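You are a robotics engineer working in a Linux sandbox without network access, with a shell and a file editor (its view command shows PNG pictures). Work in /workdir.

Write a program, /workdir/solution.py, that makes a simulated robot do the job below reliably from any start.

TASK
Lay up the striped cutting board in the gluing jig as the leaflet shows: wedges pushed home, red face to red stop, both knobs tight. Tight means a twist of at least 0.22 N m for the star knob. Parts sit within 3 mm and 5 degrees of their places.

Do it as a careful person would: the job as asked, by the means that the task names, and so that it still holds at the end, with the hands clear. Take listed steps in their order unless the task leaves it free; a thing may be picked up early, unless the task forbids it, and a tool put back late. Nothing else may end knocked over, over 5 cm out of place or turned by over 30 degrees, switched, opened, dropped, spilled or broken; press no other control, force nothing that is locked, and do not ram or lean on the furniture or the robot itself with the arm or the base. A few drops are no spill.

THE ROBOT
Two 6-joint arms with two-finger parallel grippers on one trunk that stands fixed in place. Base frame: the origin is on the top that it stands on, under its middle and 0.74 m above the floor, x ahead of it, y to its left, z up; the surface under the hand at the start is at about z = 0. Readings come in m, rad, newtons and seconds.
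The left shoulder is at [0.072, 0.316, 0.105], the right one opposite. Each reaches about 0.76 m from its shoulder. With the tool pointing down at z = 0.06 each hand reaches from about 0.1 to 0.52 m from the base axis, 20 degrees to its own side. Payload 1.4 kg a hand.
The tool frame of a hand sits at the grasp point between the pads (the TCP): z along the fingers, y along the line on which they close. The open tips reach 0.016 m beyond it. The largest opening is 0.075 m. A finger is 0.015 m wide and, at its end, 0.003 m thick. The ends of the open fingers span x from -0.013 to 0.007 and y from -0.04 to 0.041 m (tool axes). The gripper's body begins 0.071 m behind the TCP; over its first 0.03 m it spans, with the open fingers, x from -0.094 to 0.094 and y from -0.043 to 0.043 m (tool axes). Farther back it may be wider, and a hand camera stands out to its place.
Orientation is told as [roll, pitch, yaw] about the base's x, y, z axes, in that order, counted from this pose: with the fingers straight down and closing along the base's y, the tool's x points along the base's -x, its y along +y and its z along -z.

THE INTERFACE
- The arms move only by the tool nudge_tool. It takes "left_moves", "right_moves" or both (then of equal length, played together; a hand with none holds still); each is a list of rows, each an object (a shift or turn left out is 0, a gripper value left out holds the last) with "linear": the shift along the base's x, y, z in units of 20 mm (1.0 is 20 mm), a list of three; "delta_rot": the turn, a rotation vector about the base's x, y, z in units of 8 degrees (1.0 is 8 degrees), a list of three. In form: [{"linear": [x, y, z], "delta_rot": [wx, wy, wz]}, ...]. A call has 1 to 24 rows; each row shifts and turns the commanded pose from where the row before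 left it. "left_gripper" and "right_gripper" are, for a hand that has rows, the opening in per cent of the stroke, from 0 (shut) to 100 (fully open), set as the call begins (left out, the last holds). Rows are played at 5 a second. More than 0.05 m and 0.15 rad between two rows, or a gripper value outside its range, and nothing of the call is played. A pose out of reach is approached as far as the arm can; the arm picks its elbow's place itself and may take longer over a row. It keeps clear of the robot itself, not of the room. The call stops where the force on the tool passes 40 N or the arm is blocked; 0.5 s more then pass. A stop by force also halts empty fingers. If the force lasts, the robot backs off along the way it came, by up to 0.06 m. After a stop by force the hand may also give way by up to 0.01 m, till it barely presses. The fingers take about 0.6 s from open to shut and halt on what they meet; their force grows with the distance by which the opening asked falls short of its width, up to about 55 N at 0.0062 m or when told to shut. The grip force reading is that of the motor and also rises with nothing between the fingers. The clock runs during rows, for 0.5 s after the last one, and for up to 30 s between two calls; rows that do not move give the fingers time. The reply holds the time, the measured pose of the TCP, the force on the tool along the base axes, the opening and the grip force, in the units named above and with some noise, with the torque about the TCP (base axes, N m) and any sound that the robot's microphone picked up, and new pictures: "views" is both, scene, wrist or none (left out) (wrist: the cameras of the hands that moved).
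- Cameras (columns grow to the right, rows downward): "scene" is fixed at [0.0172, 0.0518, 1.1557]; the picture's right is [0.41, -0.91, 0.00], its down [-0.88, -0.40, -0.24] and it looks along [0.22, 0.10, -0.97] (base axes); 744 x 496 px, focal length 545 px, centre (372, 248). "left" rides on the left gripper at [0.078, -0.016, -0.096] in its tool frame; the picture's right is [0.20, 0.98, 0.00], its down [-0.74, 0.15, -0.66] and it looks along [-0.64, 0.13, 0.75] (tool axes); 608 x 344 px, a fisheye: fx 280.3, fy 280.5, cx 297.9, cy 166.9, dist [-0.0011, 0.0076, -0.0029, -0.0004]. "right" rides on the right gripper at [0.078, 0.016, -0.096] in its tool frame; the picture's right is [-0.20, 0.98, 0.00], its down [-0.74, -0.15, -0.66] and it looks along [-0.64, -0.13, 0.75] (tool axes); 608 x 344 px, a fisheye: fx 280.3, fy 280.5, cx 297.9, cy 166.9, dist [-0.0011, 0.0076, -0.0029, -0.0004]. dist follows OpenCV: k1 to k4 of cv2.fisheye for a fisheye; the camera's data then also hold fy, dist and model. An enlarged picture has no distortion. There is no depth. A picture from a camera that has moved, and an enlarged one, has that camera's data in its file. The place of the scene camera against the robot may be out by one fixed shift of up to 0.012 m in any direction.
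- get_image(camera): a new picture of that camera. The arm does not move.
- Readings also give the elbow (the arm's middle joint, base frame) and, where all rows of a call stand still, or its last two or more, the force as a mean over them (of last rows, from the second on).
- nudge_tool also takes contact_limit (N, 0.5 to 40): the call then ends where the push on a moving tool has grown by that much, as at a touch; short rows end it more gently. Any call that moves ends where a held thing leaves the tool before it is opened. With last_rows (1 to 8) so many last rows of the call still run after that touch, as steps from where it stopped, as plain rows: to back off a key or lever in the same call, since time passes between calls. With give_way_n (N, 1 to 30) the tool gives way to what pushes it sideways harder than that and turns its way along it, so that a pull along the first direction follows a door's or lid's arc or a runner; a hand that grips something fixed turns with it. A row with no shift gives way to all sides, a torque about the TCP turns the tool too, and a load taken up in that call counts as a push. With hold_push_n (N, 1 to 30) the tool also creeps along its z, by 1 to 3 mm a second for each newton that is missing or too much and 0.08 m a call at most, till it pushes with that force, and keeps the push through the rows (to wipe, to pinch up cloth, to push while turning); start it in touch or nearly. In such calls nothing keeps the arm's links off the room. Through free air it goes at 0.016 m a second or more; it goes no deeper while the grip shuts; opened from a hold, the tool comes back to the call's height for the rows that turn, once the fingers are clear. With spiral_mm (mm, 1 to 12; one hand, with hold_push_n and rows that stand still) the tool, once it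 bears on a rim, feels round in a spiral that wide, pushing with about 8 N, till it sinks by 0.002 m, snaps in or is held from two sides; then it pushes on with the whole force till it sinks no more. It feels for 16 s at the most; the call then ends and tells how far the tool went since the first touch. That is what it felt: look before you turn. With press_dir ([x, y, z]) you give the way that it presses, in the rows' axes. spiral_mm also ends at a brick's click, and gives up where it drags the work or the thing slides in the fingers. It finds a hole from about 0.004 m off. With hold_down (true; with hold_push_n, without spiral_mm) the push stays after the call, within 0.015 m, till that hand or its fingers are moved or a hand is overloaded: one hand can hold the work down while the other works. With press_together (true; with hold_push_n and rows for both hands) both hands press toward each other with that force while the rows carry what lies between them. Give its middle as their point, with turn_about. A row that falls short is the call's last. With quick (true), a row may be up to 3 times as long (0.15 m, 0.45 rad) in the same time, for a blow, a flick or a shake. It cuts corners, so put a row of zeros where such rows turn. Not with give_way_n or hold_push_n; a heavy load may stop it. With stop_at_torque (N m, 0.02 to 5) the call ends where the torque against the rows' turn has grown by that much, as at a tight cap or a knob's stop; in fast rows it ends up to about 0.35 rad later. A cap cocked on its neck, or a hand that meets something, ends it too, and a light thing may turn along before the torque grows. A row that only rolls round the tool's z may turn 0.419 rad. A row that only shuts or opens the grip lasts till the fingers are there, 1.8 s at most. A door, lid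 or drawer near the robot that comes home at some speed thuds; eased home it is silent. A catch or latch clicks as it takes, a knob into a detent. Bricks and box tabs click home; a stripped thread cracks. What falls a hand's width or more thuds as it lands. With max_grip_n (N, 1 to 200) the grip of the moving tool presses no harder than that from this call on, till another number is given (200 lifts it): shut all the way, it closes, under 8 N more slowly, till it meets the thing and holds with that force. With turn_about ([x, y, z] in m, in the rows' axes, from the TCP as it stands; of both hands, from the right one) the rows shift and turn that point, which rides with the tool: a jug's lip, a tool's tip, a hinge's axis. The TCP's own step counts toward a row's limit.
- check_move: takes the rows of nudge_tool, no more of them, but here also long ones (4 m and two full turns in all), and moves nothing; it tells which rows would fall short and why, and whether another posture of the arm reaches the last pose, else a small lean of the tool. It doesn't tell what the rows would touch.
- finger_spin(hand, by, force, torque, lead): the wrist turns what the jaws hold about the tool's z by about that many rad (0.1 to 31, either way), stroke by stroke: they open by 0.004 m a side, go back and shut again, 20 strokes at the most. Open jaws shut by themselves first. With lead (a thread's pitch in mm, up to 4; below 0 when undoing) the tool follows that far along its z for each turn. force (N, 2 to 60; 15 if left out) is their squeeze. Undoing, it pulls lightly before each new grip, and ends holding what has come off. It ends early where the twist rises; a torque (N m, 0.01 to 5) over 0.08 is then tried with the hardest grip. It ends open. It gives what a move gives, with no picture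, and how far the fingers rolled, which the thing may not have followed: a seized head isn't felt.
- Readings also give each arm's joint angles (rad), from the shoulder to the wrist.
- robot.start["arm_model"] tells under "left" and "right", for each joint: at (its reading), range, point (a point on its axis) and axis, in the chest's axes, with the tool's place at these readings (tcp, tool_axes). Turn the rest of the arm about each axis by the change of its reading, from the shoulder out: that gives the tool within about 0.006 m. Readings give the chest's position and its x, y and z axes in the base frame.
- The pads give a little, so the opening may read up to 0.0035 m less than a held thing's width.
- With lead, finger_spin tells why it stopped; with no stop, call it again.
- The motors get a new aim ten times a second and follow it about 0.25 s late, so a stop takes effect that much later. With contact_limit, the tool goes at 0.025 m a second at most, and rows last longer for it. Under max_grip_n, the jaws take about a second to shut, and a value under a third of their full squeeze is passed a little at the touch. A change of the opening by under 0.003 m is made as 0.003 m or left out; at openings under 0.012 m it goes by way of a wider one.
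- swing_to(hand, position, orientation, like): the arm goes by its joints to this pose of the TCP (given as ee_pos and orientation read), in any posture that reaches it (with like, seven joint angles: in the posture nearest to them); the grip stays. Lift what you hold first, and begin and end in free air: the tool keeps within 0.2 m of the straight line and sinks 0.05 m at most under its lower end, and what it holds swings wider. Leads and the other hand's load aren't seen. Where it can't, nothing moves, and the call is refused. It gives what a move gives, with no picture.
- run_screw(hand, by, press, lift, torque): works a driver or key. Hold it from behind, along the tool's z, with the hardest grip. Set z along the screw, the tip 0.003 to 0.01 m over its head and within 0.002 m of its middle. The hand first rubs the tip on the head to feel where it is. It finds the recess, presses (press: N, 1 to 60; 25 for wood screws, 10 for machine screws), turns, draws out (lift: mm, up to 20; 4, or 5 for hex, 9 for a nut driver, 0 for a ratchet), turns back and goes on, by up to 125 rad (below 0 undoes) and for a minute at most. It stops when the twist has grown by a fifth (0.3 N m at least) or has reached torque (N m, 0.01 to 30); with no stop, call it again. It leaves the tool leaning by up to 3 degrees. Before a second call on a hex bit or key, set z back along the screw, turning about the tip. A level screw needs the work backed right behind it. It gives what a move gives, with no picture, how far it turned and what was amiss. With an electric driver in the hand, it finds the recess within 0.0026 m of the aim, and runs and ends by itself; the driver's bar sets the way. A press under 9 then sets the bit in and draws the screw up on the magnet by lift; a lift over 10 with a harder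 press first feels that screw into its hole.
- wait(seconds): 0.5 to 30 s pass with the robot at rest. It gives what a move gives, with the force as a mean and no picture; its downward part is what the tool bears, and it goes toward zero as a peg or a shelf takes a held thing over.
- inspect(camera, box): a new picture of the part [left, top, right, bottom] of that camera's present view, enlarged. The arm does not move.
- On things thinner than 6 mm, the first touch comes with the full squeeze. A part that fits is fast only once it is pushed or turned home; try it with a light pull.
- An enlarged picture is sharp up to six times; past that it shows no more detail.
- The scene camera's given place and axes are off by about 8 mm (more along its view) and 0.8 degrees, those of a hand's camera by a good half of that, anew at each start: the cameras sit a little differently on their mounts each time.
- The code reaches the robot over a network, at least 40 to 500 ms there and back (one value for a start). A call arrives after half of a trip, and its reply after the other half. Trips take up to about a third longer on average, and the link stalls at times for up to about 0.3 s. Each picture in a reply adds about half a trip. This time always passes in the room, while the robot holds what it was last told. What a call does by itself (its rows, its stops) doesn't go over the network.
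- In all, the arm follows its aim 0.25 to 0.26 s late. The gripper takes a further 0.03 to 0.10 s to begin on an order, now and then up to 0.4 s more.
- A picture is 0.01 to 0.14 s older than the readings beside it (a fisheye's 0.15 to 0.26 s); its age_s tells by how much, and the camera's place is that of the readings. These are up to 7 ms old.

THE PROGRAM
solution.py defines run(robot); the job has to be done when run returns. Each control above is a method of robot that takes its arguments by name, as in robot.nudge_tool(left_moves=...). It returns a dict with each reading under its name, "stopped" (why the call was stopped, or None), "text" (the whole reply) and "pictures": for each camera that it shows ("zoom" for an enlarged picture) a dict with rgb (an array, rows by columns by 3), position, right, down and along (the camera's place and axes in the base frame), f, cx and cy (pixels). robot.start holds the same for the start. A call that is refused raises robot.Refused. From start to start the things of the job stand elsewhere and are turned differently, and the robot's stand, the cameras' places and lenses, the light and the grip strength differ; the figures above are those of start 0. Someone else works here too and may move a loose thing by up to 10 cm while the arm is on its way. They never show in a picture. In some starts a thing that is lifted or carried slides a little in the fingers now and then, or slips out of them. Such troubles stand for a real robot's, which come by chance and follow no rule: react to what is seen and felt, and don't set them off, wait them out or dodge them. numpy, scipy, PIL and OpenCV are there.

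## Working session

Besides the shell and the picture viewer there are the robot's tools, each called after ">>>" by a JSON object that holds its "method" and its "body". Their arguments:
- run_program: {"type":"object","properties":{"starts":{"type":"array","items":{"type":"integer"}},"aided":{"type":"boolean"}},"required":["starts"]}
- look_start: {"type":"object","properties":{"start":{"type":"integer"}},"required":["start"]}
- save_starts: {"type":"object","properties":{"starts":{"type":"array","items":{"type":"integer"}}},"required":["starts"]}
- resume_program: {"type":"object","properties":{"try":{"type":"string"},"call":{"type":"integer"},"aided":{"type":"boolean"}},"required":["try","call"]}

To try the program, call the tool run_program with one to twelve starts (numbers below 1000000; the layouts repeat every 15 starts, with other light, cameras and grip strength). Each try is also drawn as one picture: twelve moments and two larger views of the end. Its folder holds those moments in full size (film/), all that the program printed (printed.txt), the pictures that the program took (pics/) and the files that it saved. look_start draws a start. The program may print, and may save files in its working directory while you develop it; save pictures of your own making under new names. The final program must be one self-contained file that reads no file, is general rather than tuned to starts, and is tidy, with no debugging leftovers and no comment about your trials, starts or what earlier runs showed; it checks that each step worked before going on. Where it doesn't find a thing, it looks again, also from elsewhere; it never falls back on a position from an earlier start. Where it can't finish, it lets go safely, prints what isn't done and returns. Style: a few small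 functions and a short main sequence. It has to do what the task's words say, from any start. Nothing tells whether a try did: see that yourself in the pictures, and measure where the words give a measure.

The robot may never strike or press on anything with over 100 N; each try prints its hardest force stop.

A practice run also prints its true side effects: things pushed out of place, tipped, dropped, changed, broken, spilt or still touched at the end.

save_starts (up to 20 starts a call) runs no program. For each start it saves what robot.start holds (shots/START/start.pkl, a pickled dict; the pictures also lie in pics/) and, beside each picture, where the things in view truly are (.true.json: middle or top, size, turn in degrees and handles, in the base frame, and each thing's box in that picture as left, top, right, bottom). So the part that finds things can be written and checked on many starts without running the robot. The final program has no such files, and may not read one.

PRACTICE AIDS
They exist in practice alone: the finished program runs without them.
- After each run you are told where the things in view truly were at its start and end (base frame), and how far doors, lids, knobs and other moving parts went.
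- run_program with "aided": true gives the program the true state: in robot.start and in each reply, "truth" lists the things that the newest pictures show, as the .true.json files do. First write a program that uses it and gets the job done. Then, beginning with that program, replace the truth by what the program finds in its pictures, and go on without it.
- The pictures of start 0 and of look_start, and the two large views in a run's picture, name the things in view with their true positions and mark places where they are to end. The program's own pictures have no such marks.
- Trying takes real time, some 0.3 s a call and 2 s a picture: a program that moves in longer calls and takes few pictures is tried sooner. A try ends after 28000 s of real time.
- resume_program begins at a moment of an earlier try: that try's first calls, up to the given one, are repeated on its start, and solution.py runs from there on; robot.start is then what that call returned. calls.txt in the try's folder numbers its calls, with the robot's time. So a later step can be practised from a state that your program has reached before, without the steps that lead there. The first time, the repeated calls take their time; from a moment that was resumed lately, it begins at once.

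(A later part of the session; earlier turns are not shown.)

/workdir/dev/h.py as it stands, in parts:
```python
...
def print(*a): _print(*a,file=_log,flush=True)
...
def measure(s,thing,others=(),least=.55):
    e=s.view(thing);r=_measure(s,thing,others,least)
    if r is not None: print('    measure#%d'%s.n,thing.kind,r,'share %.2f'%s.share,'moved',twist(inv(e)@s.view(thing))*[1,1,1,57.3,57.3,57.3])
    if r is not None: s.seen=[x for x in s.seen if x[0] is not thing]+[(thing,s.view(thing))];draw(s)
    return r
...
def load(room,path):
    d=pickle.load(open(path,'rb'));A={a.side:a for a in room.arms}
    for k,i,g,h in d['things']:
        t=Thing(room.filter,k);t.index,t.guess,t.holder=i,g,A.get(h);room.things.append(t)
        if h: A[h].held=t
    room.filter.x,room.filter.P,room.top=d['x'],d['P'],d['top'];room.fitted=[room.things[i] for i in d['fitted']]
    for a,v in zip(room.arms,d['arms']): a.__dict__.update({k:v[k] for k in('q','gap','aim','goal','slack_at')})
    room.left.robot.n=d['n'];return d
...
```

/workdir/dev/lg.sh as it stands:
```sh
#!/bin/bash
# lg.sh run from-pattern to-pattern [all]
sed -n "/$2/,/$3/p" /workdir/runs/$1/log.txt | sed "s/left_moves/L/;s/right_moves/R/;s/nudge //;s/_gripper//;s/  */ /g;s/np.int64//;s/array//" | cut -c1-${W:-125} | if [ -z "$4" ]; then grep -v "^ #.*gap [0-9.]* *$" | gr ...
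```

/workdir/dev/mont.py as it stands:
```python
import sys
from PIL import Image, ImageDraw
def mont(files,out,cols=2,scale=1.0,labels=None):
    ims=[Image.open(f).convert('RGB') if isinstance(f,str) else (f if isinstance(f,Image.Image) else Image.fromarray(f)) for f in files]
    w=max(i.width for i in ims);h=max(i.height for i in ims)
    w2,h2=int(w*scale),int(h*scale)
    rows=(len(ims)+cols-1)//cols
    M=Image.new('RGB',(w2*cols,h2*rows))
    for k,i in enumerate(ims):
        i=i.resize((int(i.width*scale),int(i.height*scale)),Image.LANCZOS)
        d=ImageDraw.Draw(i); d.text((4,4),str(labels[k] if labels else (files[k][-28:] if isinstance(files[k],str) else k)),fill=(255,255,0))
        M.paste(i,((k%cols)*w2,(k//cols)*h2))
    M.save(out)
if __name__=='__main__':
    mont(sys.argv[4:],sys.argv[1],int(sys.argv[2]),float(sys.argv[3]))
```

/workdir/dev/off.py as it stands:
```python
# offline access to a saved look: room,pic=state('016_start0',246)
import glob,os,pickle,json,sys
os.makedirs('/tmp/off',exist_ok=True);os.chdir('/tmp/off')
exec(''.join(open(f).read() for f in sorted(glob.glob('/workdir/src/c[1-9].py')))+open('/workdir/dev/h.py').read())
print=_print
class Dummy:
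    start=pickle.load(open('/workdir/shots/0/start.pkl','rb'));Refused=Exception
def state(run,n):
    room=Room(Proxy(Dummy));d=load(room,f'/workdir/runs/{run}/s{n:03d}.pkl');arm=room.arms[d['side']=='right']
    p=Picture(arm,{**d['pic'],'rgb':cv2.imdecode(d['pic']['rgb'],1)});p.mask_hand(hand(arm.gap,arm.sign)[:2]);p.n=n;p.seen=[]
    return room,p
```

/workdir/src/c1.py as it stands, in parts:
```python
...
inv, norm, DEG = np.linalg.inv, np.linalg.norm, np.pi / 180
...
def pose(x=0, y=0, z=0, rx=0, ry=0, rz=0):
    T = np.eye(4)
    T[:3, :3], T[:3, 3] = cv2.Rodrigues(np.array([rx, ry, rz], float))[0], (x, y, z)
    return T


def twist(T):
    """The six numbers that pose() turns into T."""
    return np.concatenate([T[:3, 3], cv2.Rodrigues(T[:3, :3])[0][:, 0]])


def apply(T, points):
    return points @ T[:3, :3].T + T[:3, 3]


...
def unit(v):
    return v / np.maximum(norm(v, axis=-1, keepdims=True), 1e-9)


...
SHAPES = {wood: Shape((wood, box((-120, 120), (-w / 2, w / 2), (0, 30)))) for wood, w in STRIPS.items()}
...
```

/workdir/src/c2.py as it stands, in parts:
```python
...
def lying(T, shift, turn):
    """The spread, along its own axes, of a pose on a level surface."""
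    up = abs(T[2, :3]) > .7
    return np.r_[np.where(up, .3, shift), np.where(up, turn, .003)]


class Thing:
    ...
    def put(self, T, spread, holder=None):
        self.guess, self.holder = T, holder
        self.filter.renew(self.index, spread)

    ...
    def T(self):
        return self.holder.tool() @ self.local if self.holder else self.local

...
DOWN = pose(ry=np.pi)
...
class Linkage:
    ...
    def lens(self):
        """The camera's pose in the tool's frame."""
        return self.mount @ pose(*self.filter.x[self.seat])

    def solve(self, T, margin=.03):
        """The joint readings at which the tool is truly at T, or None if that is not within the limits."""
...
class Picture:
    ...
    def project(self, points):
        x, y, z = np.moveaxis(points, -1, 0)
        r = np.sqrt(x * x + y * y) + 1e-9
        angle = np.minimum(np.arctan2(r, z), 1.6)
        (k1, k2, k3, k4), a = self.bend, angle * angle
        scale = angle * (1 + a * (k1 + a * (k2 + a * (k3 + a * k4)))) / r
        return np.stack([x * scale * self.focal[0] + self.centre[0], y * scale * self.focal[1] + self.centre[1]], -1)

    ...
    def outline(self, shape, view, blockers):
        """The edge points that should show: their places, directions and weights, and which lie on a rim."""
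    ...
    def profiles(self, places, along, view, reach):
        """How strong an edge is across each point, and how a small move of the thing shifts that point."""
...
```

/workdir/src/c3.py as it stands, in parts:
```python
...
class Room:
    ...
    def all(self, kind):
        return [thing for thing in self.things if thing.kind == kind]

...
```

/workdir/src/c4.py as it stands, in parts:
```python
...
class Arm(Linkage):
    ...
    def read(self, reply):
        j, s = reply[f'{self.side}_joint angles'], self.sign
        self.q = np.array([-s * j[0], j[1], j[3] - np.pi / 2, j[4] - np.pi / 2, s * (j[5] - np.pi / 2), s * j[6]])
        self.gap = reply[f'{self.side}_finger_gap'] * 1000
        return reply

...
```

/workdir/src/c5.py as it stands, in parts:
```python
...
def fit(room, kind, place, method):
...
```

```bash
cd /workdir && grep -E "^   T|t0|TEXT \['|Trace|Trouble" runs/027_start0/log.txt | cut -c1-200
```

```text
t0 -78.92662721810304
   T F [3.8, -1.4, 1.3] [-0.08, -0.08, -0.05] q5 51.6 yaw 39.6 defl 0.31 gap 36.0 [] [([0.247, 0.23, 0.084], -92.0), ([0.495, -0.294, 0.012], -11.0)]
   T F [-2.5, -0.8, 0.2] [0.34, 0.19, 0.26] q5 44.3 yaw 31.1 defl -2.19 gap 36.0 [] [([0.247, 0.23, 0.084], -100.0), ([0.495, -0.294, 0.012], -11.0)]
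   T F [-3.4, -0.4, 0.2] [0.48, 0.18, 0.33] q5 36.1 yaw 21.6 defl -2.45 gap 36.0 [] [([0.247, 0.23, 0.084], -109.0), ([0.495, -0.294, 0.012], -11.0)]
   T F [-5.0, 1.1, 0.3] [0.33, -0.17, 0.43] q5 28.4 yaw 12.4 defl -3.09 gap 36.0 [] [([0.247, 0.23, 0.084], -118.0), ([0.495, -0.294, 0.012], -11.0)]
   T F [-4.1, 1.8, -0.9] [0.22, -0.18, 0.55] q5 20.4 yaw 2.6 defl -3.28 gap 36.0 [] [([0.247, 0.23, 0.084], -128.0), ([0.495, -0.294, 0.012], -11.0)]
   T F [-4.2, 0.0, 0.3] [0.31, -0.13, 0.5] q5 12.3 yaw -7.3 defl -3.34 gap 36.0 [] [([0.247, 0.23, 0.084], -138.0), ([0.495, -0.294, 0.012], -11.0)]
   T F [-1.0, 0.9, 0.7] [0.07, -0.03, 0.63] q5 4.9 yaw -16.7 defl -4.05 gap 36.0 [] [([0.247, 0.23, 0.083], -147.0), ([0.495, -0.294, 0.012], -11.0)]
   T F [-3.1, 1.3, -0.7] [0.15, -0.26, 0.78] q5 -2.5 yaw -25.7 defl -4.69 gap 36.0 [] [([0.247, 0.23, 0.083], -156.0), ([0.495, -0.294, 0.012], -11.0)]
   T F [1.6, -3.7, 0.1] [0.49, -0.37, 0.7] q5 -10.5 yaw -35.6 defl -4.83 gap 36.4 [] [([0.247, 0.23, 0.083], -163.0), ([0.495, -0.294, 0.012], -11.0)]
   T F [1.4, -1.4, 1.2] [0.26, -0.34, 0.7] q5 -19.0 yaw -46.0 defl -4.45 gap 36.7 [] [([0.247, 0.23, 0.083], -169.0), ([0.495, -0.294, 0.012], -11.0)]
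   T F [1.4, -3.9, 2.3] [0.31, -0.33, 0.52] q5 -28.3 yaw -57.3 defl -3.40 gap 36.7 [] [([0.247, 0.23, 0.083], -171.0), ([0.495, -0.294, 0.012], -11.0)]
   T F [2.5, -2.7, 1.6] [0.27, -0.31, 0.56] q5 -36.9 yaw -67.6 defl -3.15 gap 35.9 [] [([0.247, 0.23, 0.083], -172.0), ([0.495, -0.294, 0.012], -11.0)]
   T F [2.1, -3.4, 3.2] [0.05, -0.16, 0.73] q5 -44.3 yaw -76.5 defl -4.25 gap 35.9 [] [([0.247, 0.23, 0.083], -177.0), ([0.495, -0.294, 0.012], -11.0)]
t0 -74.77168127738693
   T F [2.2, -0.6, 2.3] [-0.08, -0.08, 0.03] q5 54.7 yaw 43.8 defl 0.86 gap 36.0 [] [([0.247, 0.23, 0.083], -177.0), ([0.495, -0.294, 0.012], -11.0)]
   T F [-2.7, -0.8, -0.8] [0.3, 0.25, 0.79] q5 50.4 yaw 38.8 defl -4.76 gap 36.2 [] [([0.247, 0.23, 0.083], 179.0), ([0.495, -0.294, 0.012], -11.0)]
   T F [-2.0, 0.1, -0.8] [0.28, 0.21, 0.66] q5 41.4 yaw 28.0 defl -4.28 gap 36.7 [] [([0.247, 0.23, 0.083], 175.0), ([0.495, -0.294, 0.012], -11.0)]
   T F [-2.6, 1.3, -0.5] [0.16, 0.17, 0.55] q5 32.1 yaw 17.0 defl -3.31 gap 36.6 [] [([0.247, 0.23, 0.083], 173.0), ([0.495, -0.294, 0.012], -11.0)]
   T F [-2.1, 0.6, 0.3] [0.29, 0.18, 0.51] q5 23.5 yaw 6.8 defl -2.97 gap 35.7 [] [([0.247, 0.23, 0.083], 173.0), ([0.495, -0.294, 0.012], -11.0)]
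   T F [-2.2, 0.7, 0.6] [0.34, -0.07, 0.72] q5 16.5 yaw -2.0 defl -4.15 gap 36.0 [] [([0.247, 0.23, 0.083], 169.0), ([0.495, -0.294, 0.012], -11.0)]
   T F [-2.6, -0.8, -0.7] [0.41, 0.12, 0.87] q5 8.9 yaw -11.3 defl -4.64 gap 36.4 [] [([0.247, 0.23, 0.083], 165.0), ([0.495, -0.294, 0.012], -11.0)]
   T F [-2.4, 0.1, -1.1] [0.31, -0.04, 0.34] q5 -1.8 yaw -24.8 defl -2.07 gap 35.5 [] [([0.247, 0.23, 0.083], 163.0), ([0.495, -0.294, 0.012], -11.0)]
   T F [3.8, -3.4, 3.1] [0.43, -0.02, 0.69] q5 -7.9 yaw -32.5 defl -4.04 gap 35.4 [] [([0.247, 0.23, 0.083], 162.0), ([0.495, -0.294, 0.012], -11.0)]
     TEXT ['stopped in row 3 (left hand): the held thing left the tool; the commanded pose is now the measured one']
   T F [-0.3, -0.4, -0.2] [0.01, -0.05, -0.02] q5 -20.1 yaw -47.3 defl 0.04 gap 0.0 ['stopped in row 3 (left hand): the held thing left the tool; the commanded pose is now the measured one'] [([0.247,
   T F [0.5, -0.7, -0.2] [-0.07, 0.03, 0.02] q5 -28.6 yaw -56.8 defl 0.32 gap 0.0 [] [([0.247, 0.23, 0.083], 162.0), ([0.495, -0.294, 0.012], -11.0)]
   T F [2.4, 0.0, 0.7] [-0.02, -0.02, 0.01] q5 -37.5 yaw -66.6 defl 0.91 gap 0.0 [] [([0.247, 0.23, 0.083], 162.0), ([0.495, -0.294, 0.012], -11.0)]
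   T F [3.1, -0.7, 1.3] [-0.02, -0.04, 0.04] q5 -46.6 yaw -76.7 defl 1.59 gap 0.0 [] [([0.247, 0.23, 0.083], 162.0), ([0.495, -0.294, 0.012], -11.0)]
```

```bash
cd /workdir; for r in runs/01[3-9]* runs/02*; do echo $r $(ls $r/s*.pkl 2>/dev/null | wc -l) $(ls $r/s*.pkl 2>/dev/null | sed -n '1p;$p' | xargs -n1 basename 2>/dev/null); done; cat shots/0/pics/000_scene.true.json | python3 -c "
import json,sys
for t in json.load(sys.stdin)[:20] if 1 else 0: print({k:t[k] for k in t if k in('name','size')})" 2>&1 | head -20
```

```text
runs/013_start0 0
runs/014_start0 0
runs/015_start0 0
runs/016_start0 0
runs/017_start0 21 s234.pkl s363.pkl
runs/018_start0 2 s318.pkl s340.pkl
runs/019_start0 3 s333.pkl s342.pkl
runs/020_start0 15 s347.pkl s440.pkl
runs/021_start0 1 s446.pkl s446.pkl
runs/022_start0 2 s447.pkl s450.pkl
runs/023_start0 8 s446.pkl s478.pkl
runs/024_start0 0
runs/025_start0 1 s035.pkl s035.pkl
runs/026_start0 0
runs/027_start0 0
Traceback (most recent call last):
  File "<string>", line 3, in <module>
    for t in json.load(sys.stdin)[:20] if 1 else 0: print({k:t[k] for k in t if k in('name','size')})
             ~~~~~~~~~~~~~~~~~~~~^^^^^
KeyError: slice(None, 20, None)
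```

```bash
cd /workdir && df -h . | tail -1; du -sh runs; python3 -c "
import json
d=json.load(open('shots/0/pics/000_scene.true.json'));print(type(d),list(d)[:5])
for t in d.get('things',[]): print({k:t[k] for k in t if k in('name','size')})" | head -20
cat > dev/bundle.py <<'E'
# per-face offsets of a shape from saved looks: bundle.py KIND run...
exec(open('/workdir/dev/off.py').read())
kind=sys.argv[1];S=SHAPES[kind];ROWS=[];faces={}
key=lambda s,n:(S.colours[s],)+tuple(np.round(abs(S.hulls[s].points.mean(0)[:2])))+tuple(np.round(n*(1,np.sign(S.hulls[s].points.mean(0)[1].round()+.1),1),2)+0.)
E=S.edges;lookup={tuple(p):i for i,p in enumerate(E[0])}
def cols(i):
    s,n1,n2,a=E[4][i],E[2][i],E[3][i],E[1][i];M=inv(np.array([n1,n2,a]));c=S.colours[s]
    if c in('steel','hole','brass','bore'):
        k=(c,round(S.hulls[s].points.mean(0)[0]));v=lambda n:[(k+('x',),n[0]),(k+('y',),n[1]),((c,'r'),np.hypot(*n[:2])),((c,'z'),n[2])]
        return [(kk,w*M[:,j]) for j,n in enumerate((n1,n2)) for kk,w in v(n)]
    f=lambda n:key(s,n*(1,np.sign(n[1]) if abs(S.hulls[s].points.mean(0)[1])<1 else 1,1))
    return [(f(n1),M[:,0]),(f(n2),M[:,1])]
N=np.zeros((200,200));b=np.zeros(200);cnt=0
for run in sys.argv[2:]:
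  for f in sorted(glob.glob(f'/workdir/runs/{run}/s*.pkl')):
    room,pic=state(f.split('/')[-2],int(f[-7:-4]) if f[-8]=='s' else int(f[-8:-4]))
    for t in room.all(kind):
        view=pic.view(t)
        if norm(apply(view,S.middle))>330: continue
        blk=[(o.shape,pic.view(o),-1.5) for o in room.things if o is not t]
        view,rows,share=pic.fit(S,view,np.diag([2,2,2,.01,.01,.01])**2,blk)
        if share is None or share<.5: continue
        places,along,weight,rim=pic.outline(S,view,blk);reach=3
        change,slope=pic.profiles(places,along,view,reach)
        l,m,r=change[:,:-2],change[:,1:-1],change[:,2:];off=np.arange(-reach+.5,reach,.5);pk=m*(m>=l)*(m>r)
        pick=np.arange(len(places)),(pk*np.exp(-(off/reach)**2)).argmax(1)
        shift=off[pick[1]]+(l-r)[pick]/np.minimum((l-2*m+r)[pick],-1e-6)/4;w=weight*(pk[pick]>.03)/.5
        A=np.zeros((len(places),200))
        for j,p in enumerate(places):
            for k,v in cols(lookup[tuple(p)]): A[j,faces.setdefault(k,len(faces))]+=slope[j,:3]@v
        ROWS.append((A.astype(np.float32),slope,shift,w))
print(len(ROWS),'pictures');d=np.zeros(200);P=[np.zeros(6) for _ in ROWS]
for it in range(12):
    N=np.eye(200)/2**2;b=np.zeros(200);keep=[]
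    for (A,J,s,w),p in zip(ROWS,P):
        ww=w/np.sqrt(1+((s-A@d-J@p)/(1.5 if it<4 else .7))**2)**1.5;A_,J_,s_=A*ww[:,None],J*ww[:,None],s*ww
        Q=inv(J_.T@J_+np.diag([.1,.1,.1,1e3,1e3,1e3]));AJ=A_.T@J_;N+=A_.T@A_-AJ@Q@AJ.T;b+=A_.T@s_-AJ@Q@(J_.T@s_);keep.append((Q,AJ,J_.T@s_))
    d=np.linalg.solve(N,b);P=[Q@(js-AJ.T@d) for Q,AJ,js in keep]
print('inliers %.3f -> %.3f'%(np.mean(np.concatenate([abs(s)[w>0]<.6 for A,J,s,w in ROWS])),np.mean(np.concatenate([abs(s-A@d-J@p)[w>0]<.6 for (A,J,s,w),p in zip(ROWS,P)]))))
for k,i in sorted(faces.items(),key=lambda x:str(x[0])):
    if N[i,i]>3: print(*[x if isinstance(x,str) else '%g'%x for x in k],': %.2f'%d[i],'(%.2f)'%N[i,i]**-.5)
E
OMP_NUM_THREADS=1 python3 dev/bundle.py jig 01[789]_start0 02[0-3]_start0
```

```text
/dev/vda        252G  2.1G   80G   3% /
662M	runs
<class 'dict'> ['time_s', 'things']
{'name': 'cherry strip', 'size': [0.24, 0.028, 0.03]}
{'name': 'maple strip', 'size': [0.24, 0.018, 0.03]}
{'name': 'walnut strip', 'size': [0.24, 0.03, 0.03]}
{'name': 'padauk strip', 'size': [0.24, 0.014, 0.03]}
{'name': 'maple strip', 'size': [0.24, 0.018, 0.03]}
{'name': 'cherry strip', 'size': [0.24, 0.028, 0.03]}
{'name': 'wedge', 'size': [0.03, 0.038, 0.065]}
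{'name': 'wedge', 'size': [0.03, 0.038, 0.065]}
{'name': 'oak caul', 'size': [0.032, 0.238, 0.025]}
{'name': 'star knob', 'size': [0.038, 0.038, 0.024]}
{'name': 'star knob', 'size': [0.038, 0.038, 0.024]}
{'name': 'lid', 'size': [0.118, 0.118, 0.01]}
{'name': 'hand cleaner tub', 'size': [0.11, 0.11, 0.089]}
27 pictures
inliers 0.695 -> 0.838
pine 15 0 -1 0 0 : 0.24 (0.15)
pine 15 0 0 0 -1 : 1.57 (0.27)
pine 15 0 0 0 1 : 0.43 (0.11)
pine 15 0 0 1 0 : 0.30 (0.07)
pine 15 0 1 0 0 : -0.94 (0.15)
pine 190 0 -1 0 0 : -0.42 (0.06)
pine 190 0 0 0 -1 : 0.08 (0.21)
pine 190 0 0 0 1 : -0.24 (0.12)
pine 190 0 0 1 0 : 0.58 (0.04)
pine 190 0 1 0 0 : -0.21 (0.07)
pine 63 130 -1 0 0 : -0.39 (0.09)
pine 63 130 0 -1 0 : -0.56 (0.14)
pine 63 130 0 0 -1 : 0.81 (0.14)
pine 63 130 0 0 1 : -0.21 (0.11)
pine 63 130 0 1 0 : 0.85 (0.06)
red 188 78 -1 0 0 : -0.43 (0.04)
red 188 78 0 -1 0 : -0.38 (0.04)
red 188 78 0 0 -1 : 0.12 (0.12)
red 188 78 0 0 1 : -0.17 (0.08)
red 188 78 0 1 0 : 0.69 (0.05)
red 188 78 0.99 0 0.13 : 0.27 (0.05)
steel r : 0.13 (0.03)
steel z : 0.99 (0.09)
steel -190 x : 0.91 (0.06)
steel -190 y : -0.12 (0.06)
steel 14 x : -0.05 (0.16)
steel 14 y : -0.18 (0.12)
white 90 0 -1 0 0 : -0.93 (0.05)
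white 90 0 0 0 -1 : -0.18 (0.21)
white 90 0 0 0 1 : -0.78 (0.09)
white 90 0 0 1 0 : 0.46 (0.05)
white 90 0 1 0 0 : -1.40 (0.32)
```

View /workdir/start0/pics/000_scene.png

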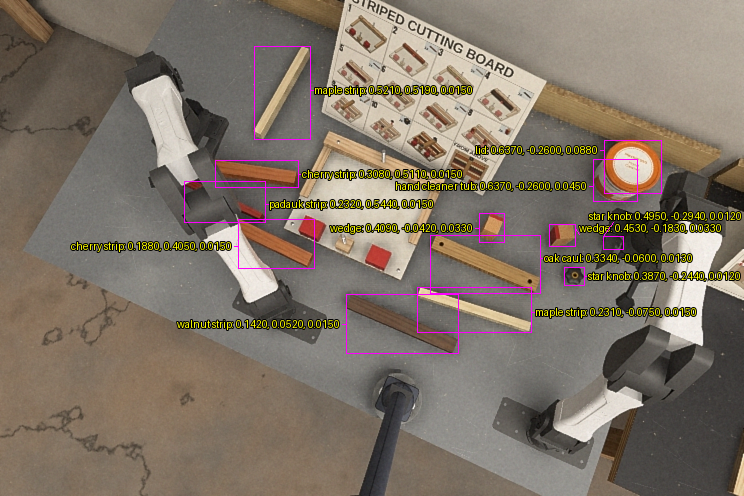

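```bash
cd /workdir && ls runs/025_start0 start0 start0/pics; python3 dev/mont.py dev/m1.png 3 0.7 runs/025_start0/z*.png; W=170 dev/lg.sh 020_start0 "wedge in" "=== check" all | head -30
```

```text
runs/025_start0:
calls.txt
film
film.png
log.txt
pics
printed.txt
s035.pkl
solution.py
z0.png
z1.png
z2.png
z3.png
z4.png
z5.png

start0:
pics

start0/pics:
000_left.json
000_left.png
000_right.json
000_right.png
000_scene.json
000_scene.png
wedge in [-1.33 -0.34 14.08 -0. 0.01 0. ]
> check_hold left
 #385 867.4 {'L': 1, 'views': 'wrist'} [0.2801, 0.1417, 0.0922] F [-0.6, -0.7, 1.4] gap 0.0291 
 measure#385 wedge False share 0.69 moved [-0. 0. 0. 0. 0. 0.]
 measure#385 wedge True share 0.75 moved [ 3.66 0.17 7.11 0.3 -6.56 0.05]
< check_hold cpu 0.1 [ 3.2 -0.8 51.42 0.24 8.06 -0.12]
 measure#385 jig True share 0.89 moved [ 0.1 0.71 -0.58 0.01 0.01 0.07]
 #386 869.8 {'L': 7} [0.2825, 0.1429, 0.0872] F [-4.8, 1.3, 2.4] gap 0.0291 
 miss [-0.15 -0.89 -0.41] [-0.06 -0.7 0.3 ] dq [-0.25 -0.55 0.55 -0.7 0.22 0.58]
 #387 871.0 {'L': 3} [0.2826, 0.1431, 0.0872] F [-5.0, 1.3, 2.4] gap 0.0291 
 #388 872.3 {'L': 3} [0.2826, 0.1432, 0.0873] F [-3.6, 1.0, 1.8] gap 0.0291 
 #389 873.5 {'L': 3} [0.2826, 0.1433, 0.0877] F [-3.6, 0.6, 1.7] gap 0.0291 
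 #390 874.8 {'L': 3} [0.2825, 0.1435, 0.0876] F [-3.6, 0.4, 1.1] gap 0.0291 
 #391 876.1 {'L': 3} [0.2825, 0.1434, 0.0876] F [-4.9, 1.0, 1.5] gap 0.0291 
 settled 6 [-0.16 -0.45 -0.15 -0.44 -0.21 0.25]
 #392 878.1 {'L': 7} [0.2835, 0.1423, 0.0854] F [2.7, -1.5, 19.7] gap 0.0291 
 miss [-0.24 -1.58 16.76] [-0.83 -0.95 0.13] dq [-0.08 -1.78 -2.01 2.53 -0.3 0.19]
 #393 881.8 {'L': 15, 'hold_push_n': 30} [0.2796, 0.142, 0.0745] F [5.2, -0.9, 29.9] gap 0.0291 
 TEXT []
wedge pressed [-3.53 -2.54 5.28 -0.02 -0.01 0. ]
 #394 885.5 {'L': 15, 'hold_push_n': 30} [0.2797, 0.1421, 0.073] F [3.7, -1.1, 29.6] gap 0.0292 
 TEXT []
wedge pressed [-3.29 -2.65 3.92 -0.02 -0.02 0. ]
 #395 889.1 {'L': 15, 'hold_push_n': 30} [0.2797, 0.1421, 0.0729] F [5.7, -1.0, 30.7] gap 0.0292 
 TEXT []
wedge pressed [-3.29 -2.65 3.92 -0.02 -0.02 0. ]
 #396 890.0 {'L': 1} [0.2797, 0.1421, 0.0729] F [4.2, -1.2, 31.3] gap 0.0292 
 #397 890.9 swing {'hand': 'left'} [0.281, 0.1418, 0.0774] F [2.5, -0.9, 5.1] gap 0.0292 
> release left 
 #398 892.8 {'L': 5, 'left': 60.26666666666667} [0.2809, 0.1417, 0.0767] F [0.9, 0.2, 1.0] gap 0.0452 
```

View /workdir/dev/m1.png

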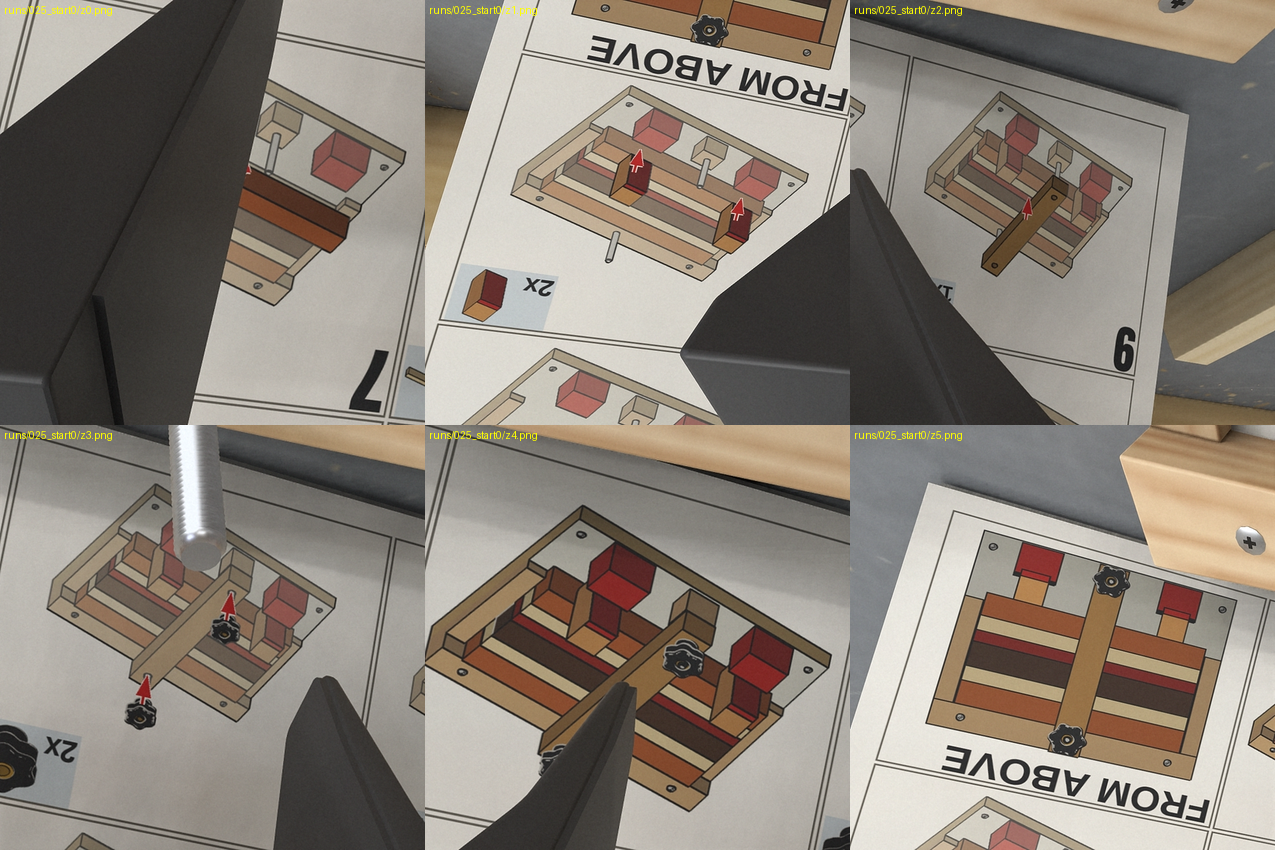

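```bash
cd /workdir && sed -n '/def experiment/,$p' runs/018_start0/solution.py; grep -v "miss\|thing\|TEXT \[\]\|#[0-9]* [0-9.]* nudge" runs/018_start0/log.txt | cut -c1-170 | head -50; W=150 dev/lg.sh 017_start0 "wedge in" "=== check" all | grep -v "TEXT\|miss" | head -24
```

```text
def experiment(room):
    arm=room.left;wedge=arm.held;place=pose(-155,STOP_Y,PLATE)
    check_hold(arm).measure(room.jig,room.things,.4)
    r=tru(arm,'wedge');print(r['truth'])
    arm.settle(carrying(arm, pose(-2, 0, 41) @ place))
    arm.move(*[carrying(arm, pose(x, 0, z) @ place) for x, z in ((-2, 24), (0, 0))], step=4)
    tru(arm,'wedge')
    for f in (10,20,30,30):
        arm.nudge([{}]*10,hold_push_n=f);tru(arm,'wedge')
    print('q',arm.q)
    arm.regain();tru(arm,'wedge')
    release(arm,16)
    print('wedge', twist(inv(place) @ inspect(room, wedge, (3, 3, 3, .03, .03, .03))).round(3));tru(arm,'')
> check_hold left
    measure#318 wedge True share 0.98 moved [-0.46  0.29 -0.01  0.26  1.19  0.07]
< check_hold cpu 0.1 [ -3.28  -0.8   55.26  -0.45 -10.     0.02]
    measure#318 jig True share 0.71 moved [-0.43 -1.64  1.14 -0.26  0.   -0.27]
   TRUE [([0.279, 0.306, 0.1], -91.0, [0.03, 0.038, 0.065]), ([0.409, -0.042, 0.033], 90.0, [0.03, 0.038, 0.065])] F [3.1, -0.1, 1.5] est [-157.33   76.35   66.2 ]
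[{'name': 'cherry strip', 'centre': [0.421, 0.229, 0.033], 'size': [0.24, 0.028, 0.03], 'yaw': 90.0, 'tilt': 0, 'foot_top_z': [0.018, 0.048]}, {'name': 'maple strip', 'ce
    settled [-0.31 -0.78 -0.61] [-0.28 -0.05 -0.41]
   TRUE [([0.28, 0.305, 0.06], -90.0, [0.03, 0.038, 0.065]), ([0.409, -0.042, 0.033], 90.0, [0.03, 0.038, 0.065])] F [-0.7, 0.1, 11.9] est [-155.06   76.04   25.56]
   TRUE [([0.28, 0.305, 0.059], -90.0, [0.03, 0.038, 0.065]), ([0.409, -0.042, 0.033], 90.0, [0.03, 0.038, 0.065])] F [0.0, -1.7, 11.3] est [-154.91   76.45   24.57]
   TRUE [([0.281, 0.305, 0.056], -90.0, [0.03, 0.038, 0.065]), ([0.409, -0.042, 0.033], 90.0, [0.03, 0.038, 0.065])] F [-4.1, -0.2, 20.2] est [-154.58   76.08   19.8 ]
   TRUE [([0.281, 0.305, 0.053], -90.0, [0.03, 0.038, 0.065]), ([0.409, -0.042, 0.033], 90.0, [0.03, 0.038, 0.065])] F [-6.1, 0.8, 28.1] est [-155.36   75.45   13.32]
   TRUE [([0.281, 0.305, 0.051], -90.0, [0.03, 0.038, 0.065]), ([0.409, -0.042, 0.033], 90.0, [0.03, 0.038, 0.065])] F [-8.6, 1.0, 29.7] est [-156.12   75.59   11.16]
q [ 0.03 -0.25  0.67 -0.67 -0.01 -0.05]
  #333 750.0 swing {'hand': 'left'} [0.2803, 0.3068, 0.0765] F [0.0, -0.7, 5.6] gap 0.0291 
   TRUE [([0.281, 0.305, 0.051], -90.0, [0.03, 0.038, 0.065]), ([0.409, -0.042, 0.033], 90.0, [0.03, 0.038, 0.065])] F [1.0, 0.0, 4.0] est [-153.09   75.68   16.37]
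> release left 
< release cpu 0.0 
> inspect  wedge 
    measure#340 jig True share 0.87 moved [ 0.57  0.55 -1.03  0.08  0.05  0.01]
    measure#340 wedge True share 0.82 moved [-0.31 -1.79  2.46 -0.68 -0.53 -1.37]
< inspect cpu 0.5 
wedge [ 1.56 -3.78  1.45 -0.02 -0.03 -0.02]
   TRUE [([0.421, 0.229, 0.033], 90.0, [0.24, 0.028, 0.03]), ([0.398, 0.231, 0.033], 90.0, [0.24, 0.018, 0.03]), ([0.374, 0.229, 0.033], -90.0, [0.24, 0.03, 0.03]), ([0.3
wedge in [-0.58 -0.92 7.86 -0.01 -0.01 0.01]
 #321 729.5 {'L': 4} [0.2789, 0.3082, 0.0829] F [-0.6, -0.7, 13.9] gap 0.0291 
wedge pressed [ 0.24 -0.92 5.38 -0.01 -0.01 0.01]
 #322 730.9 {'L': 4} [0.2793, 0.3076, 0.081] F [-0.1, 0.5, 18.9] gap 0.0291 
wedge pressed [-0.09 -1.33 3.14 -0.01 -0.01 0.01]
 #323 732.4 {'L': 4} [0.2792, 0.3075, 0.0801] F [-1.2, 1.0, 22.5] gap 0.0291 
wedge pressed [ 0.82 -1.3 2.32 -0.01 -0.02 0.01]
 #324 733.9 {'L': 4} [0.2791, 0.3083, 0.0778] F [-2.4, -0.2, 23.8] gap 0.0291 
wedge pressed [ 0.15 -0.63 0.07 -0.01 -0.02 0.01]
 #325 735.5 {'L': 5} [0.2799, 0.3078, 0.0805] F [-2.7, -0.6, 0.8] gap 0.0291 
> release left 
 #326 737.4 {'L': 5, 'left': 60.13333333333333} [0.28, 0.3087, 0.0803] F [-2.1, -0.6, -0.1] gap 0.0451 
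 #327 738.7 {'L': 3} [0.2799, 0.3089, 0.0803] F [-0.3, -1.8, 1.8] gap 0.0451 
 #328 741.8 {'L': 12} [0.2769, 0.3088, 0.1642] F [-3.2, -0.9, -3.3] gap 0.0451 
 #329 743.7 {'L': 5, 'left': 100.0} [0.2766, 0.3088, 0.1642] F [-3.1, -1.4, -3.2] gap 0.075 
< release cpu 0.0 
> inspect wedge 
 #330 745.6 {'L': 6} [0.2595, 0.3097, 0.1504] F [-2.9, 1.0, -3.2] gap 0.075 
 #331 746.5 {'L': 1, 'views': 'wrist'} [0.2596, 0.3097, 0.1505] F [-3.7, 1.2, -1.5] gap 0.075 
 measure#331 jig True share 0.88 moved [ 0.75 0.39 -0.74 0.06 0. -0.01]
 measure#331 wedge True share 0.79 moved [-0.66 -2.05 1.6 -1.15 0.35 -0.7 ]
< inspect cpu 0.2 
wedge [ 0.45 -2.82 4.2 -0.03 -0.01 -0.01]
=== checkpoint c7 call 331
```

```bash
cd /workdir && sed -n '/def experiment/,$p' runs/023_start0/solution.py; sed -n '/#474 /,/#499 /p' runs/023_start0/log.txt | grep -v "TEXT \[\]\|thing" | cut -c1-190 | head -64
```

```text
def experiment(room):
    arm=room.left;kind,place,_=places()[9]
    knob=min(room.all('knob'), key=lambda part: plan_grasp(room.arms, part, part.T, place).cost)
    place=fetch(room,knob,place)
    top = pose(z=STUD_TOP - place[2, 3]) @ place
    hover(arm, pose(z=5) @ top, 6);dump(room,'k1')
    bring(arm, pose(z=4) @ top, (.6, .6, 2), (1, 1, 5));tru(arm)
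    arm.move(carrying(arm, pose(z=-8) @ top), step=3);tru(arm)
    for by in (2,6,6):
        arm.read(arm.robot.finger_spin(hand='left',by=by,lead=1.25,torque=.3));tru(arm)
  #474 1052.6 nudge {'left_moves': 1, 'views': 'wrist'} [0.3521, -0.1177, 0.1045] F [5.2, -6.6, 2.4] gap 0.0367 
    measure#474 knob True share 0.90 moved [-2.67  0.14  4.06  0.05  1.15 -0.47]
< check_hold cpu 0.1 [ 4.11 -0.08 18.04 -0.05 -1.15  0.46]
< pick cpu 1.2 
> hover left  
  #475 1058.4 nudge {'left_moves': 24} [0.2818, 0.2037, 0.1724] F [3.1, -2.6, 1.9] gap 0.0367 
  #476 1060.3 nudge {'left_moves': 6} [0.2497, 0.2255, 0.1707] F [2.6, -1.9, 1.1] gap 0.0367 
  #477 1062.5 nudge {'left_moves': 8} [0.2489, 0.2249, 0.1256] F [1.7, -2.8, 1.8] gap 0.0367 
    miss [-0.92 -0.21 -2.63] [1.   0.31 0.25] dq [-0.71  0.38  0.34 -0.08  0.86  0.94]
> check_hold left
  #478 1063.4 nudge {'left_moves': 1, 'views': 'wrist'} [0.2489, 0.2249, 0.1255] F [2.3, -2.0, 1.7] gap 0.0367 
    measure#478 knob True share 0.84 moved [-0.86  0.    0.41  0.12  2.02 -0.32]
< check_hold cpu 0.1 [ 4.34 -0.02 17.8  -0.18 -3.17  0.77]
    measure#478 jig True share 0.87 moved [ 1.31  0.91  1.87 -0.06 -0.28  0.15]
< hover cpu 0.3 
=== checkpoint k1 call 478
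  #479 1065.1 nudge {'left_moves': 4} [0.2478, 0.2255, 0.1229] F [1.8, 0.2, 4.4] gap 0.0367 
    miss [-3.72 -0.22  0.09] [ 0.6   0.97 -0.03] dq [-0.57  0.28 -0.12  0.96  0.28  0.51]
  #480 1066.4 nudge {'left_moves': 3} [0.2479, 0.226, 0.1228] F [1.5, -1.4, 5.5] gap 0.0367 
  #481 1067.6 nudge {'left_moves': 3} [0.2506, 0.2267, 0.1209] F [0.0, -1.7, 2.1] gap 0.0367 
  #482 1068.9 nudge {'left_moves': 3} [0.2507, 0.2267, 0.1208] F [-0.8, -1.3, 1.0] gap 0.0367 
  #483 1070.2 nudge {'left_moves': 3} [0.2508, 0.2267, 0.1207] F [-3.8, 0.4, -2.0] gap 0.0367 
  #484 1071.4 nudge {'left_moves': 3} [0.2508, 0.2267, 0.1208] F [-4.1, -0.1, -3.5] gap 0.0367 
  #485 1072.7 nudge {'left_moves': 3} [0.2547, 0.2258, 0.1249] F [-3.6, 0.4, -1.7] gap 0.0367 
  #486 1073.9 nudge {'left_moves': 3} [0.2546, 0.2258, 0.1234] F [-2.8, 0.4, -2.3] gap 0.0367 
  #487 1075.2 nudge {'left_moves': 3} [0.2545, 0.2257, 0.1238] F [0.3, -0.4, -1.6] gap 0.0367 
  #488 1076.5 nudge {'left_moves': 3} [0.2541, 0.2253, 0.124] F [1.4, -0.5, 0.2] gap 0.0367 
  #489 1077.7 nudge {'left_moves': 3} [0.2538, 0.2247, 0.1247] F [2.9, -0.6, 0.1] gap 0.0367 
  #490 1079.0 nudge {'left_moves': 3} [0.2526, 0.2252, 0.1252] F [2.9, -2.1, 2.0] gap 0.0367 
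    settled 12 [ 0.9  -0.82  1.67 -0.21 -0.36  0.34]
  #491 1080.1 nudge {'left_moves': 2, 'views': 'wrist'} [0.2525, 0.2252, 0.1251] F [2.4, -1.3, 1.0] gap 0.0367 
   TRUE [{'centre': [0.25, 0.23, 0.114], 'yaw': -2.0, 'tilt': 1, 'foot_top_z': [0.101, 0.126]}] F [2.4, -1.3, 1.0] [-0.01, -0.09, 0.01] q5 18.1
  #492 1082.2 nudge {'left_moves': 7} [0.2508, 0.2263, 0.1227] F [0.9, -0.7, 14.3] gap 0.0367 
    miss [-0.95  0.65 11.34] [-0.58 -1.43  0.56] dq [ 0.26 -1.79 -1.36  1.58 -0.07  0.32]
  #493 1083.3 nudge {'left_moves': 2, 'views': 'wrist'} [0.2508, 0.2263, 0.1227] F [1.3, -0.3, 14.3] gap 0.0367 
   TRUE [{'centre': [0.248, 0.231, 0.112], 'yaw': -2.0, 'tilt': 2, 'foot_top_z': [0.099, 0.125]}] F [1.3, -0.3, 14.3] [0.06, 0.2, 0.04] q5 18.1
  #494 1090.9 finge {'hand': 'left', 'by': 2, 'lead': 1.25, 'torque': 0.3} [0.2476, 0.2254, 0.1025] F [0.7, -1.3, 1.5] gap 0.0575 
     TEXT ['fingers rolled: 2.007', 'strokes: 2']
  #495 1092.0 nudge {'left_moves': 2, 'views': 'wrist'} [0.2476, 0.2255, 0.1025] F [0.4, -1.9, 1.3] gap 0.0575 
   TRUE [{'centre': [0.247, 0.23, 0.092], 'yaw': -118.0, 'tilt': 0, 'foot_top_z': [0.08, 0.104]}] F [0.4, -1.9, 1.3] [-0.06, 0.02, 0.04] q5 -78.3
  #496 1147.7 finge {'hand': 'left', 'by': 6, 'lead': 1.25, 'torque': 0.3} [0.2476, 0.2258, 0.098] F [1.3, -1.3, 0.7] gap 0.075 
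     TEXT ['fingers rolled: 6.004', 'strokes: 3']
  #497 1148.8 nudge {'left_moves': 2, 'views': 'wrist'} [0.2475, 0.2259, 0.098] F [1.1, -1.5, 1.6] gap 0.075 
   TRUE [{'centre': [0.247, 0.23, 0.091], 'yaw': -85.0, 'tilt': 0, 'foot_top_z': [0.079, 0.103]}] F [1.1, -1.5, 1.6] [-0.11, -0.01, 0.02] q5 -68.0
  #498 1183.0 finge {'hand': 'left', 'by': 6, 'lead': 1.25, 'torque': 0.3} [0.2496, 0.2273, 0.0986] F [2.3, -2.2, 1.0] gap 0.0556 
     TEXT ['fingers rolled: 6.004', 'strokes: 3']
  #499 1184.1 nudge {'left_moves': 2, 'views': 'wrist'} [0.2495, 0.2274, 0.0986] F [2.1, -1.9, 1.3] gap 0.0556 
```

```bash
cd /workdir && cat > dev/t1.py <<'E'
exec(open('/workdir/dev/off.py').read())
def crop(pic,shape,views,half=70,k=5):
    c=pic.project(apply(views[0],shape.middle));o=(c-half).round().astype(int).clip(0)
    raw=cv2.imdecode(pickle.load(open(pic.f,'rb'))['pic']['rgb'],1)
    im=cv2.resize((255*(raw[o[1]:o[1]+2*half,o[0]:o[0]+2*half]/255)**.6).astype(np.uint8),None,fx=k,fy=k,interpolation=cv2.INTER_CUBIC)
    for view,col in zip(views,((0,255,0),(255,0,0))):
        for u in pic.project(apply(view,pic.outline(shape,view,[])[0])): cv2.circle(im,np.int32((u-o+.5)*k),1,col,-1)
    return im[...,::-1]
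if __name__=='__main__':
  ims=[]
  for n in (474,478):
    room,pic=state('023_start0',n);pic.f=f'/workdir/runs/023_start0/s{n}.pkl';k=pic.arm.held
    print(twist(inv(k.local)@DOWN));L=k.local
    if n==474: L0=L
    ims.append(crop(pic,k.shape,[inv(pic.arm.lens())@L0@pose(-.5,0,2)]))
  cv2.imwrite('/workdir/dev/m1.png',np.hstack(ims))
E
OMP_NUM_THREADS=1 python3 dev/t1.py
```

```text
[ 1.81  0.   22.    0.    0.    0.  ]
[ 4.11 -0.08 18.04 -0.   -0.02  0.01]
```

View /workdir/dev/m1.png

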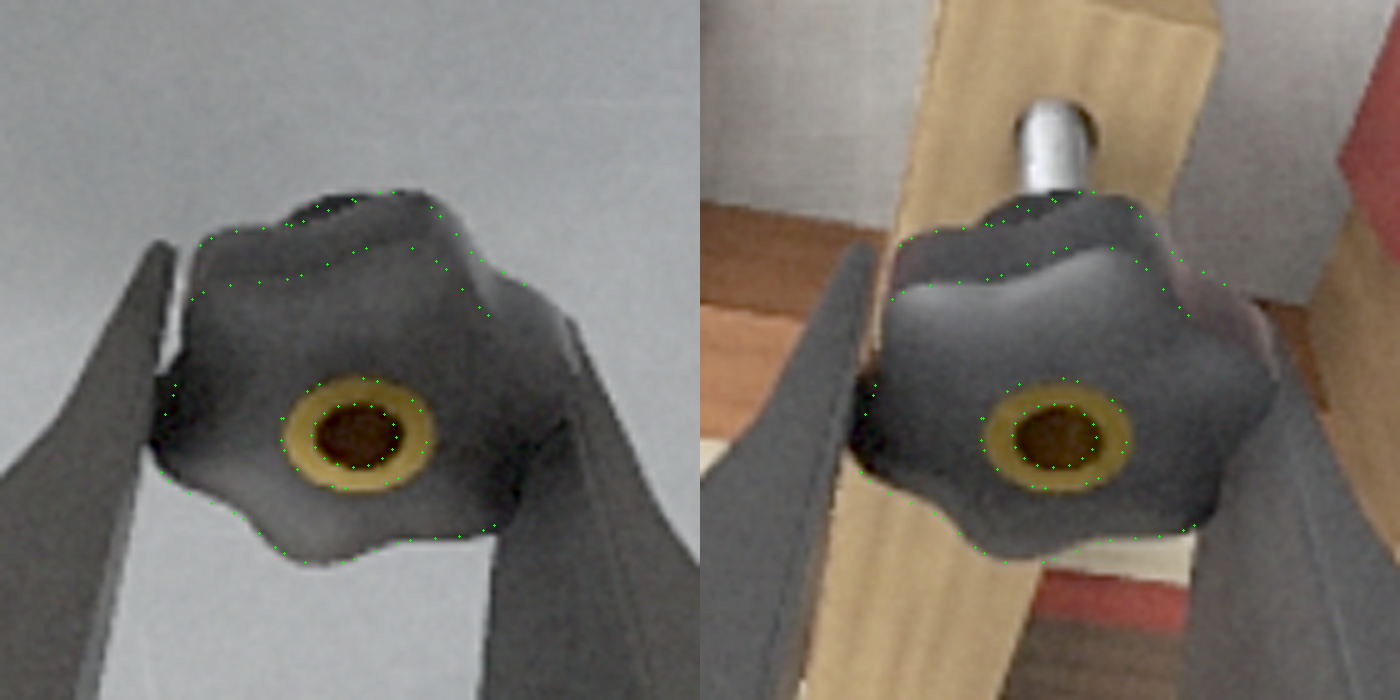

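```bash
cd /workdir && cat > dev/scale2.py <<'E'
# free-position fits of bench/held parts vs expected range: scale2.py KIND run...
exec(open('/workdir/dev/off.py').read())
kind=sys.argv[1];S=SHAPES[kind]
for run in sys.argv[2:]:
  for f in sorted(glob.glob(f'/workdir/runs/{run}/s*.pkl')):
    room,pic=state(f.split('/')[-2],int(f.split('/')[-1][1:-4]))
    for t in room.all(kind):
        if norm(pic.view(t)[:3,3])>260: continue
        if not t.holder:
            t.put(t.T,lying(t.T,5,.1))
            if not pic.measure(t,room.things): continue
        e=pic.view(t);blk=[(o.shape,pic.view(o),-1.5) for o in room.things if o is not t]
        ray=unit(inv(e)[:3,3]-S.middle);P=np.diag([1,1,1,.003,.003,.03])**2;P[:3,:3]+=np.outer(ray,ray)*8**2
        view,rows,share=pic.fit(S,e,P,blk)
        if share: print(f[-22:],'held' if t.holder else '','share %.2f'%share,'range %.1f ratio %.3f'%(norm(apply(e,S.middle)),norm(apply(view,S.middle))/norm(apply(e,S.middle))),'elev %.0f'%(np.arcsin(ray[2])/DEG))
E
OMP_NUM_THREADS=1 python3 dev/scale2.py knob 017_start0 019_start0 02[0-3]_start0 | grep -v measure;OMP_NUM_THREADS=1 python3 dev/scale2.py wedge 017_start0 019_start0 02[0-3]_start0 | grep -v measure
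```

```text
ns/017_start0/s276.pkl  share 0.91 range 234.6 ratio 0.984 elev 51
ns/021_start0/s446.pkl  share 0.86 range 224.8 ratio 0.978 elev 67
ns/022_start0/s447.pkl  share 0.87 range 224.5 ratio 0.978 elev 67
ns/022_start0/s450.pkl  share 1.00 range 147.5 ratio 0.966 elev 85
ns/022_start0/s450.pkl  share 0.96 range 194.5 ratio 0.996 elev 49
ns/023_start0/s446.pkl  share 0.85 range 223.4 ratio 0.970 elev 67
ns/023_start0/s448.pkl  share 0.83 range 166.9 ratio 0.994 elev 60
ns/023_start0/s448.pkl  share 0.95 range 246.4 ratio 0.996 elev 36
ns/023_start0/s454.pkl held share 0.93 range 143.2 ratio 0.999 elev 53
ns/023_start0/s456.pkl held share 0.95 range 142.1 ratio 0.995 elev 52
ns/023_start0/s466.pkl  share 0.81 range 214.0 ratio 0.996 elev 70
ns/023_start0/s468.pkl  share 0.84 range 155.9 ratio 0.992 elev 59
ns/023_start0/s474.pkl held share 0.95 range 135.6 ratio 0.973 elev 53
ns/023_start0/s478.pkl held share 0.93 range 130.9 ratio 1.017 elev 51
ns/017_start0/s276.pkl  share 1.00 range 183.9 ratio 0.997 elev 62
ns/017_start0/s288.pkl held share 0.91 range 152.3 ratio 0.987 elev 56
ns/017_start0/s290.pkl held share 0.93 range 151.0 ratio 1.001 elev 57
ns/017_start0/s301.pkl  share 1.00 range 221.4 ratio 1.001 elev 61
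ns/017_start0/s303.pkl  share 0.93 range 173.3 ratio 0.997 elev 54
ns/017_start0/s314.pkl held share 1.00 range 146.8 ratio 1.002 elev 46
ns/017_start0/s317.pkl held share 0.91 range 146.6 ratio 0.995 elev 47
ns/017_start0/s331.pkl  share 0.75 range 221.5 ratio 0.998 elev 63
ns/017_start0/s336.pkl  share 0.94 range 230.4 ratio 1.000 elev 61
ns/017_start0/s338.pkl  share 0.87 range 177.4 ratio 0.997 elev 53
ns/017_start0/s349.pkl held share 0.72 range 150.4 ratio 1.008 elev 46
ns/017_start0/s351.pkl held share 0.68 range 153.4 ratio 1.001 elev 50
ns/017_start0/s361.pkl  share 1.00 range 224.4 ratio 1.001 elev 66
ns/017_start0/s363.pkl  share 0.92 range 176.5 ratio 0.999 elev 62
ns/019_start0/s333.pkl  share 0.88 range 226.6 ratio 1.000 elev 45
ns/019_start0/s336.pkl  share 0.73 range 237.4 ratio 0.994 elev 28
ns/020_start0/s347.pkl  share 0.95 range 230.0 ratio 1.000 elev 62
ns/020_start0/s349.pkl  share 0.87 range 181.0 ratio 0.998 elev 54
ns/020_start0/s356.pkl held share 0.80 range 153.6 ratio 0.994 elev 47
ns/020_start0/s358.pkl held share 0.90 range 153.6 ratio 1.001 elev 50
ns/020_start0/s367.pkl  share 0.93 range 224.9 ratio 0.998 elev 67
ns/020_start0/s369.pkl  share 0.92 range 173.3 ratio 0.999 elev 62
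ns/020_start0/s376.pkl held share 0.90 range 148.2 ratio 0.997 elev 56
ns/020_start0/s379.pkl held share 0.93 range 147.7 ratio 1.021 elev 56
ns/020_start0/s385.pkl  share 0.82 range 233.8 ratio 1.007 elev 35
ns/020_start0/s385.pkl held share 0.99 range 149.5 ratio 1.004 elev 57
ns/020_start0/s403.pkl  share 0.97 range 218.0 ratio 1.018 elev 63
ns/020_start0/s422.pkl  share 0.85 range 208.7 ratio 0.999 elev 53
ns/020_start0/s422.pkl  share 0.81 range 195.4 ratio 1.012 elev 60
ns/020_start0/s440.pkl  share 0.79 range 228.1 ratio 1.012 elev 61
ns/023_start0/s478.pkl  share 0.83 range 225.1 ratio 1.003 elev 48
ns/023_start0/s478.pkl  share 0.89 range 212.5 ratio 1.005 elev 53
```

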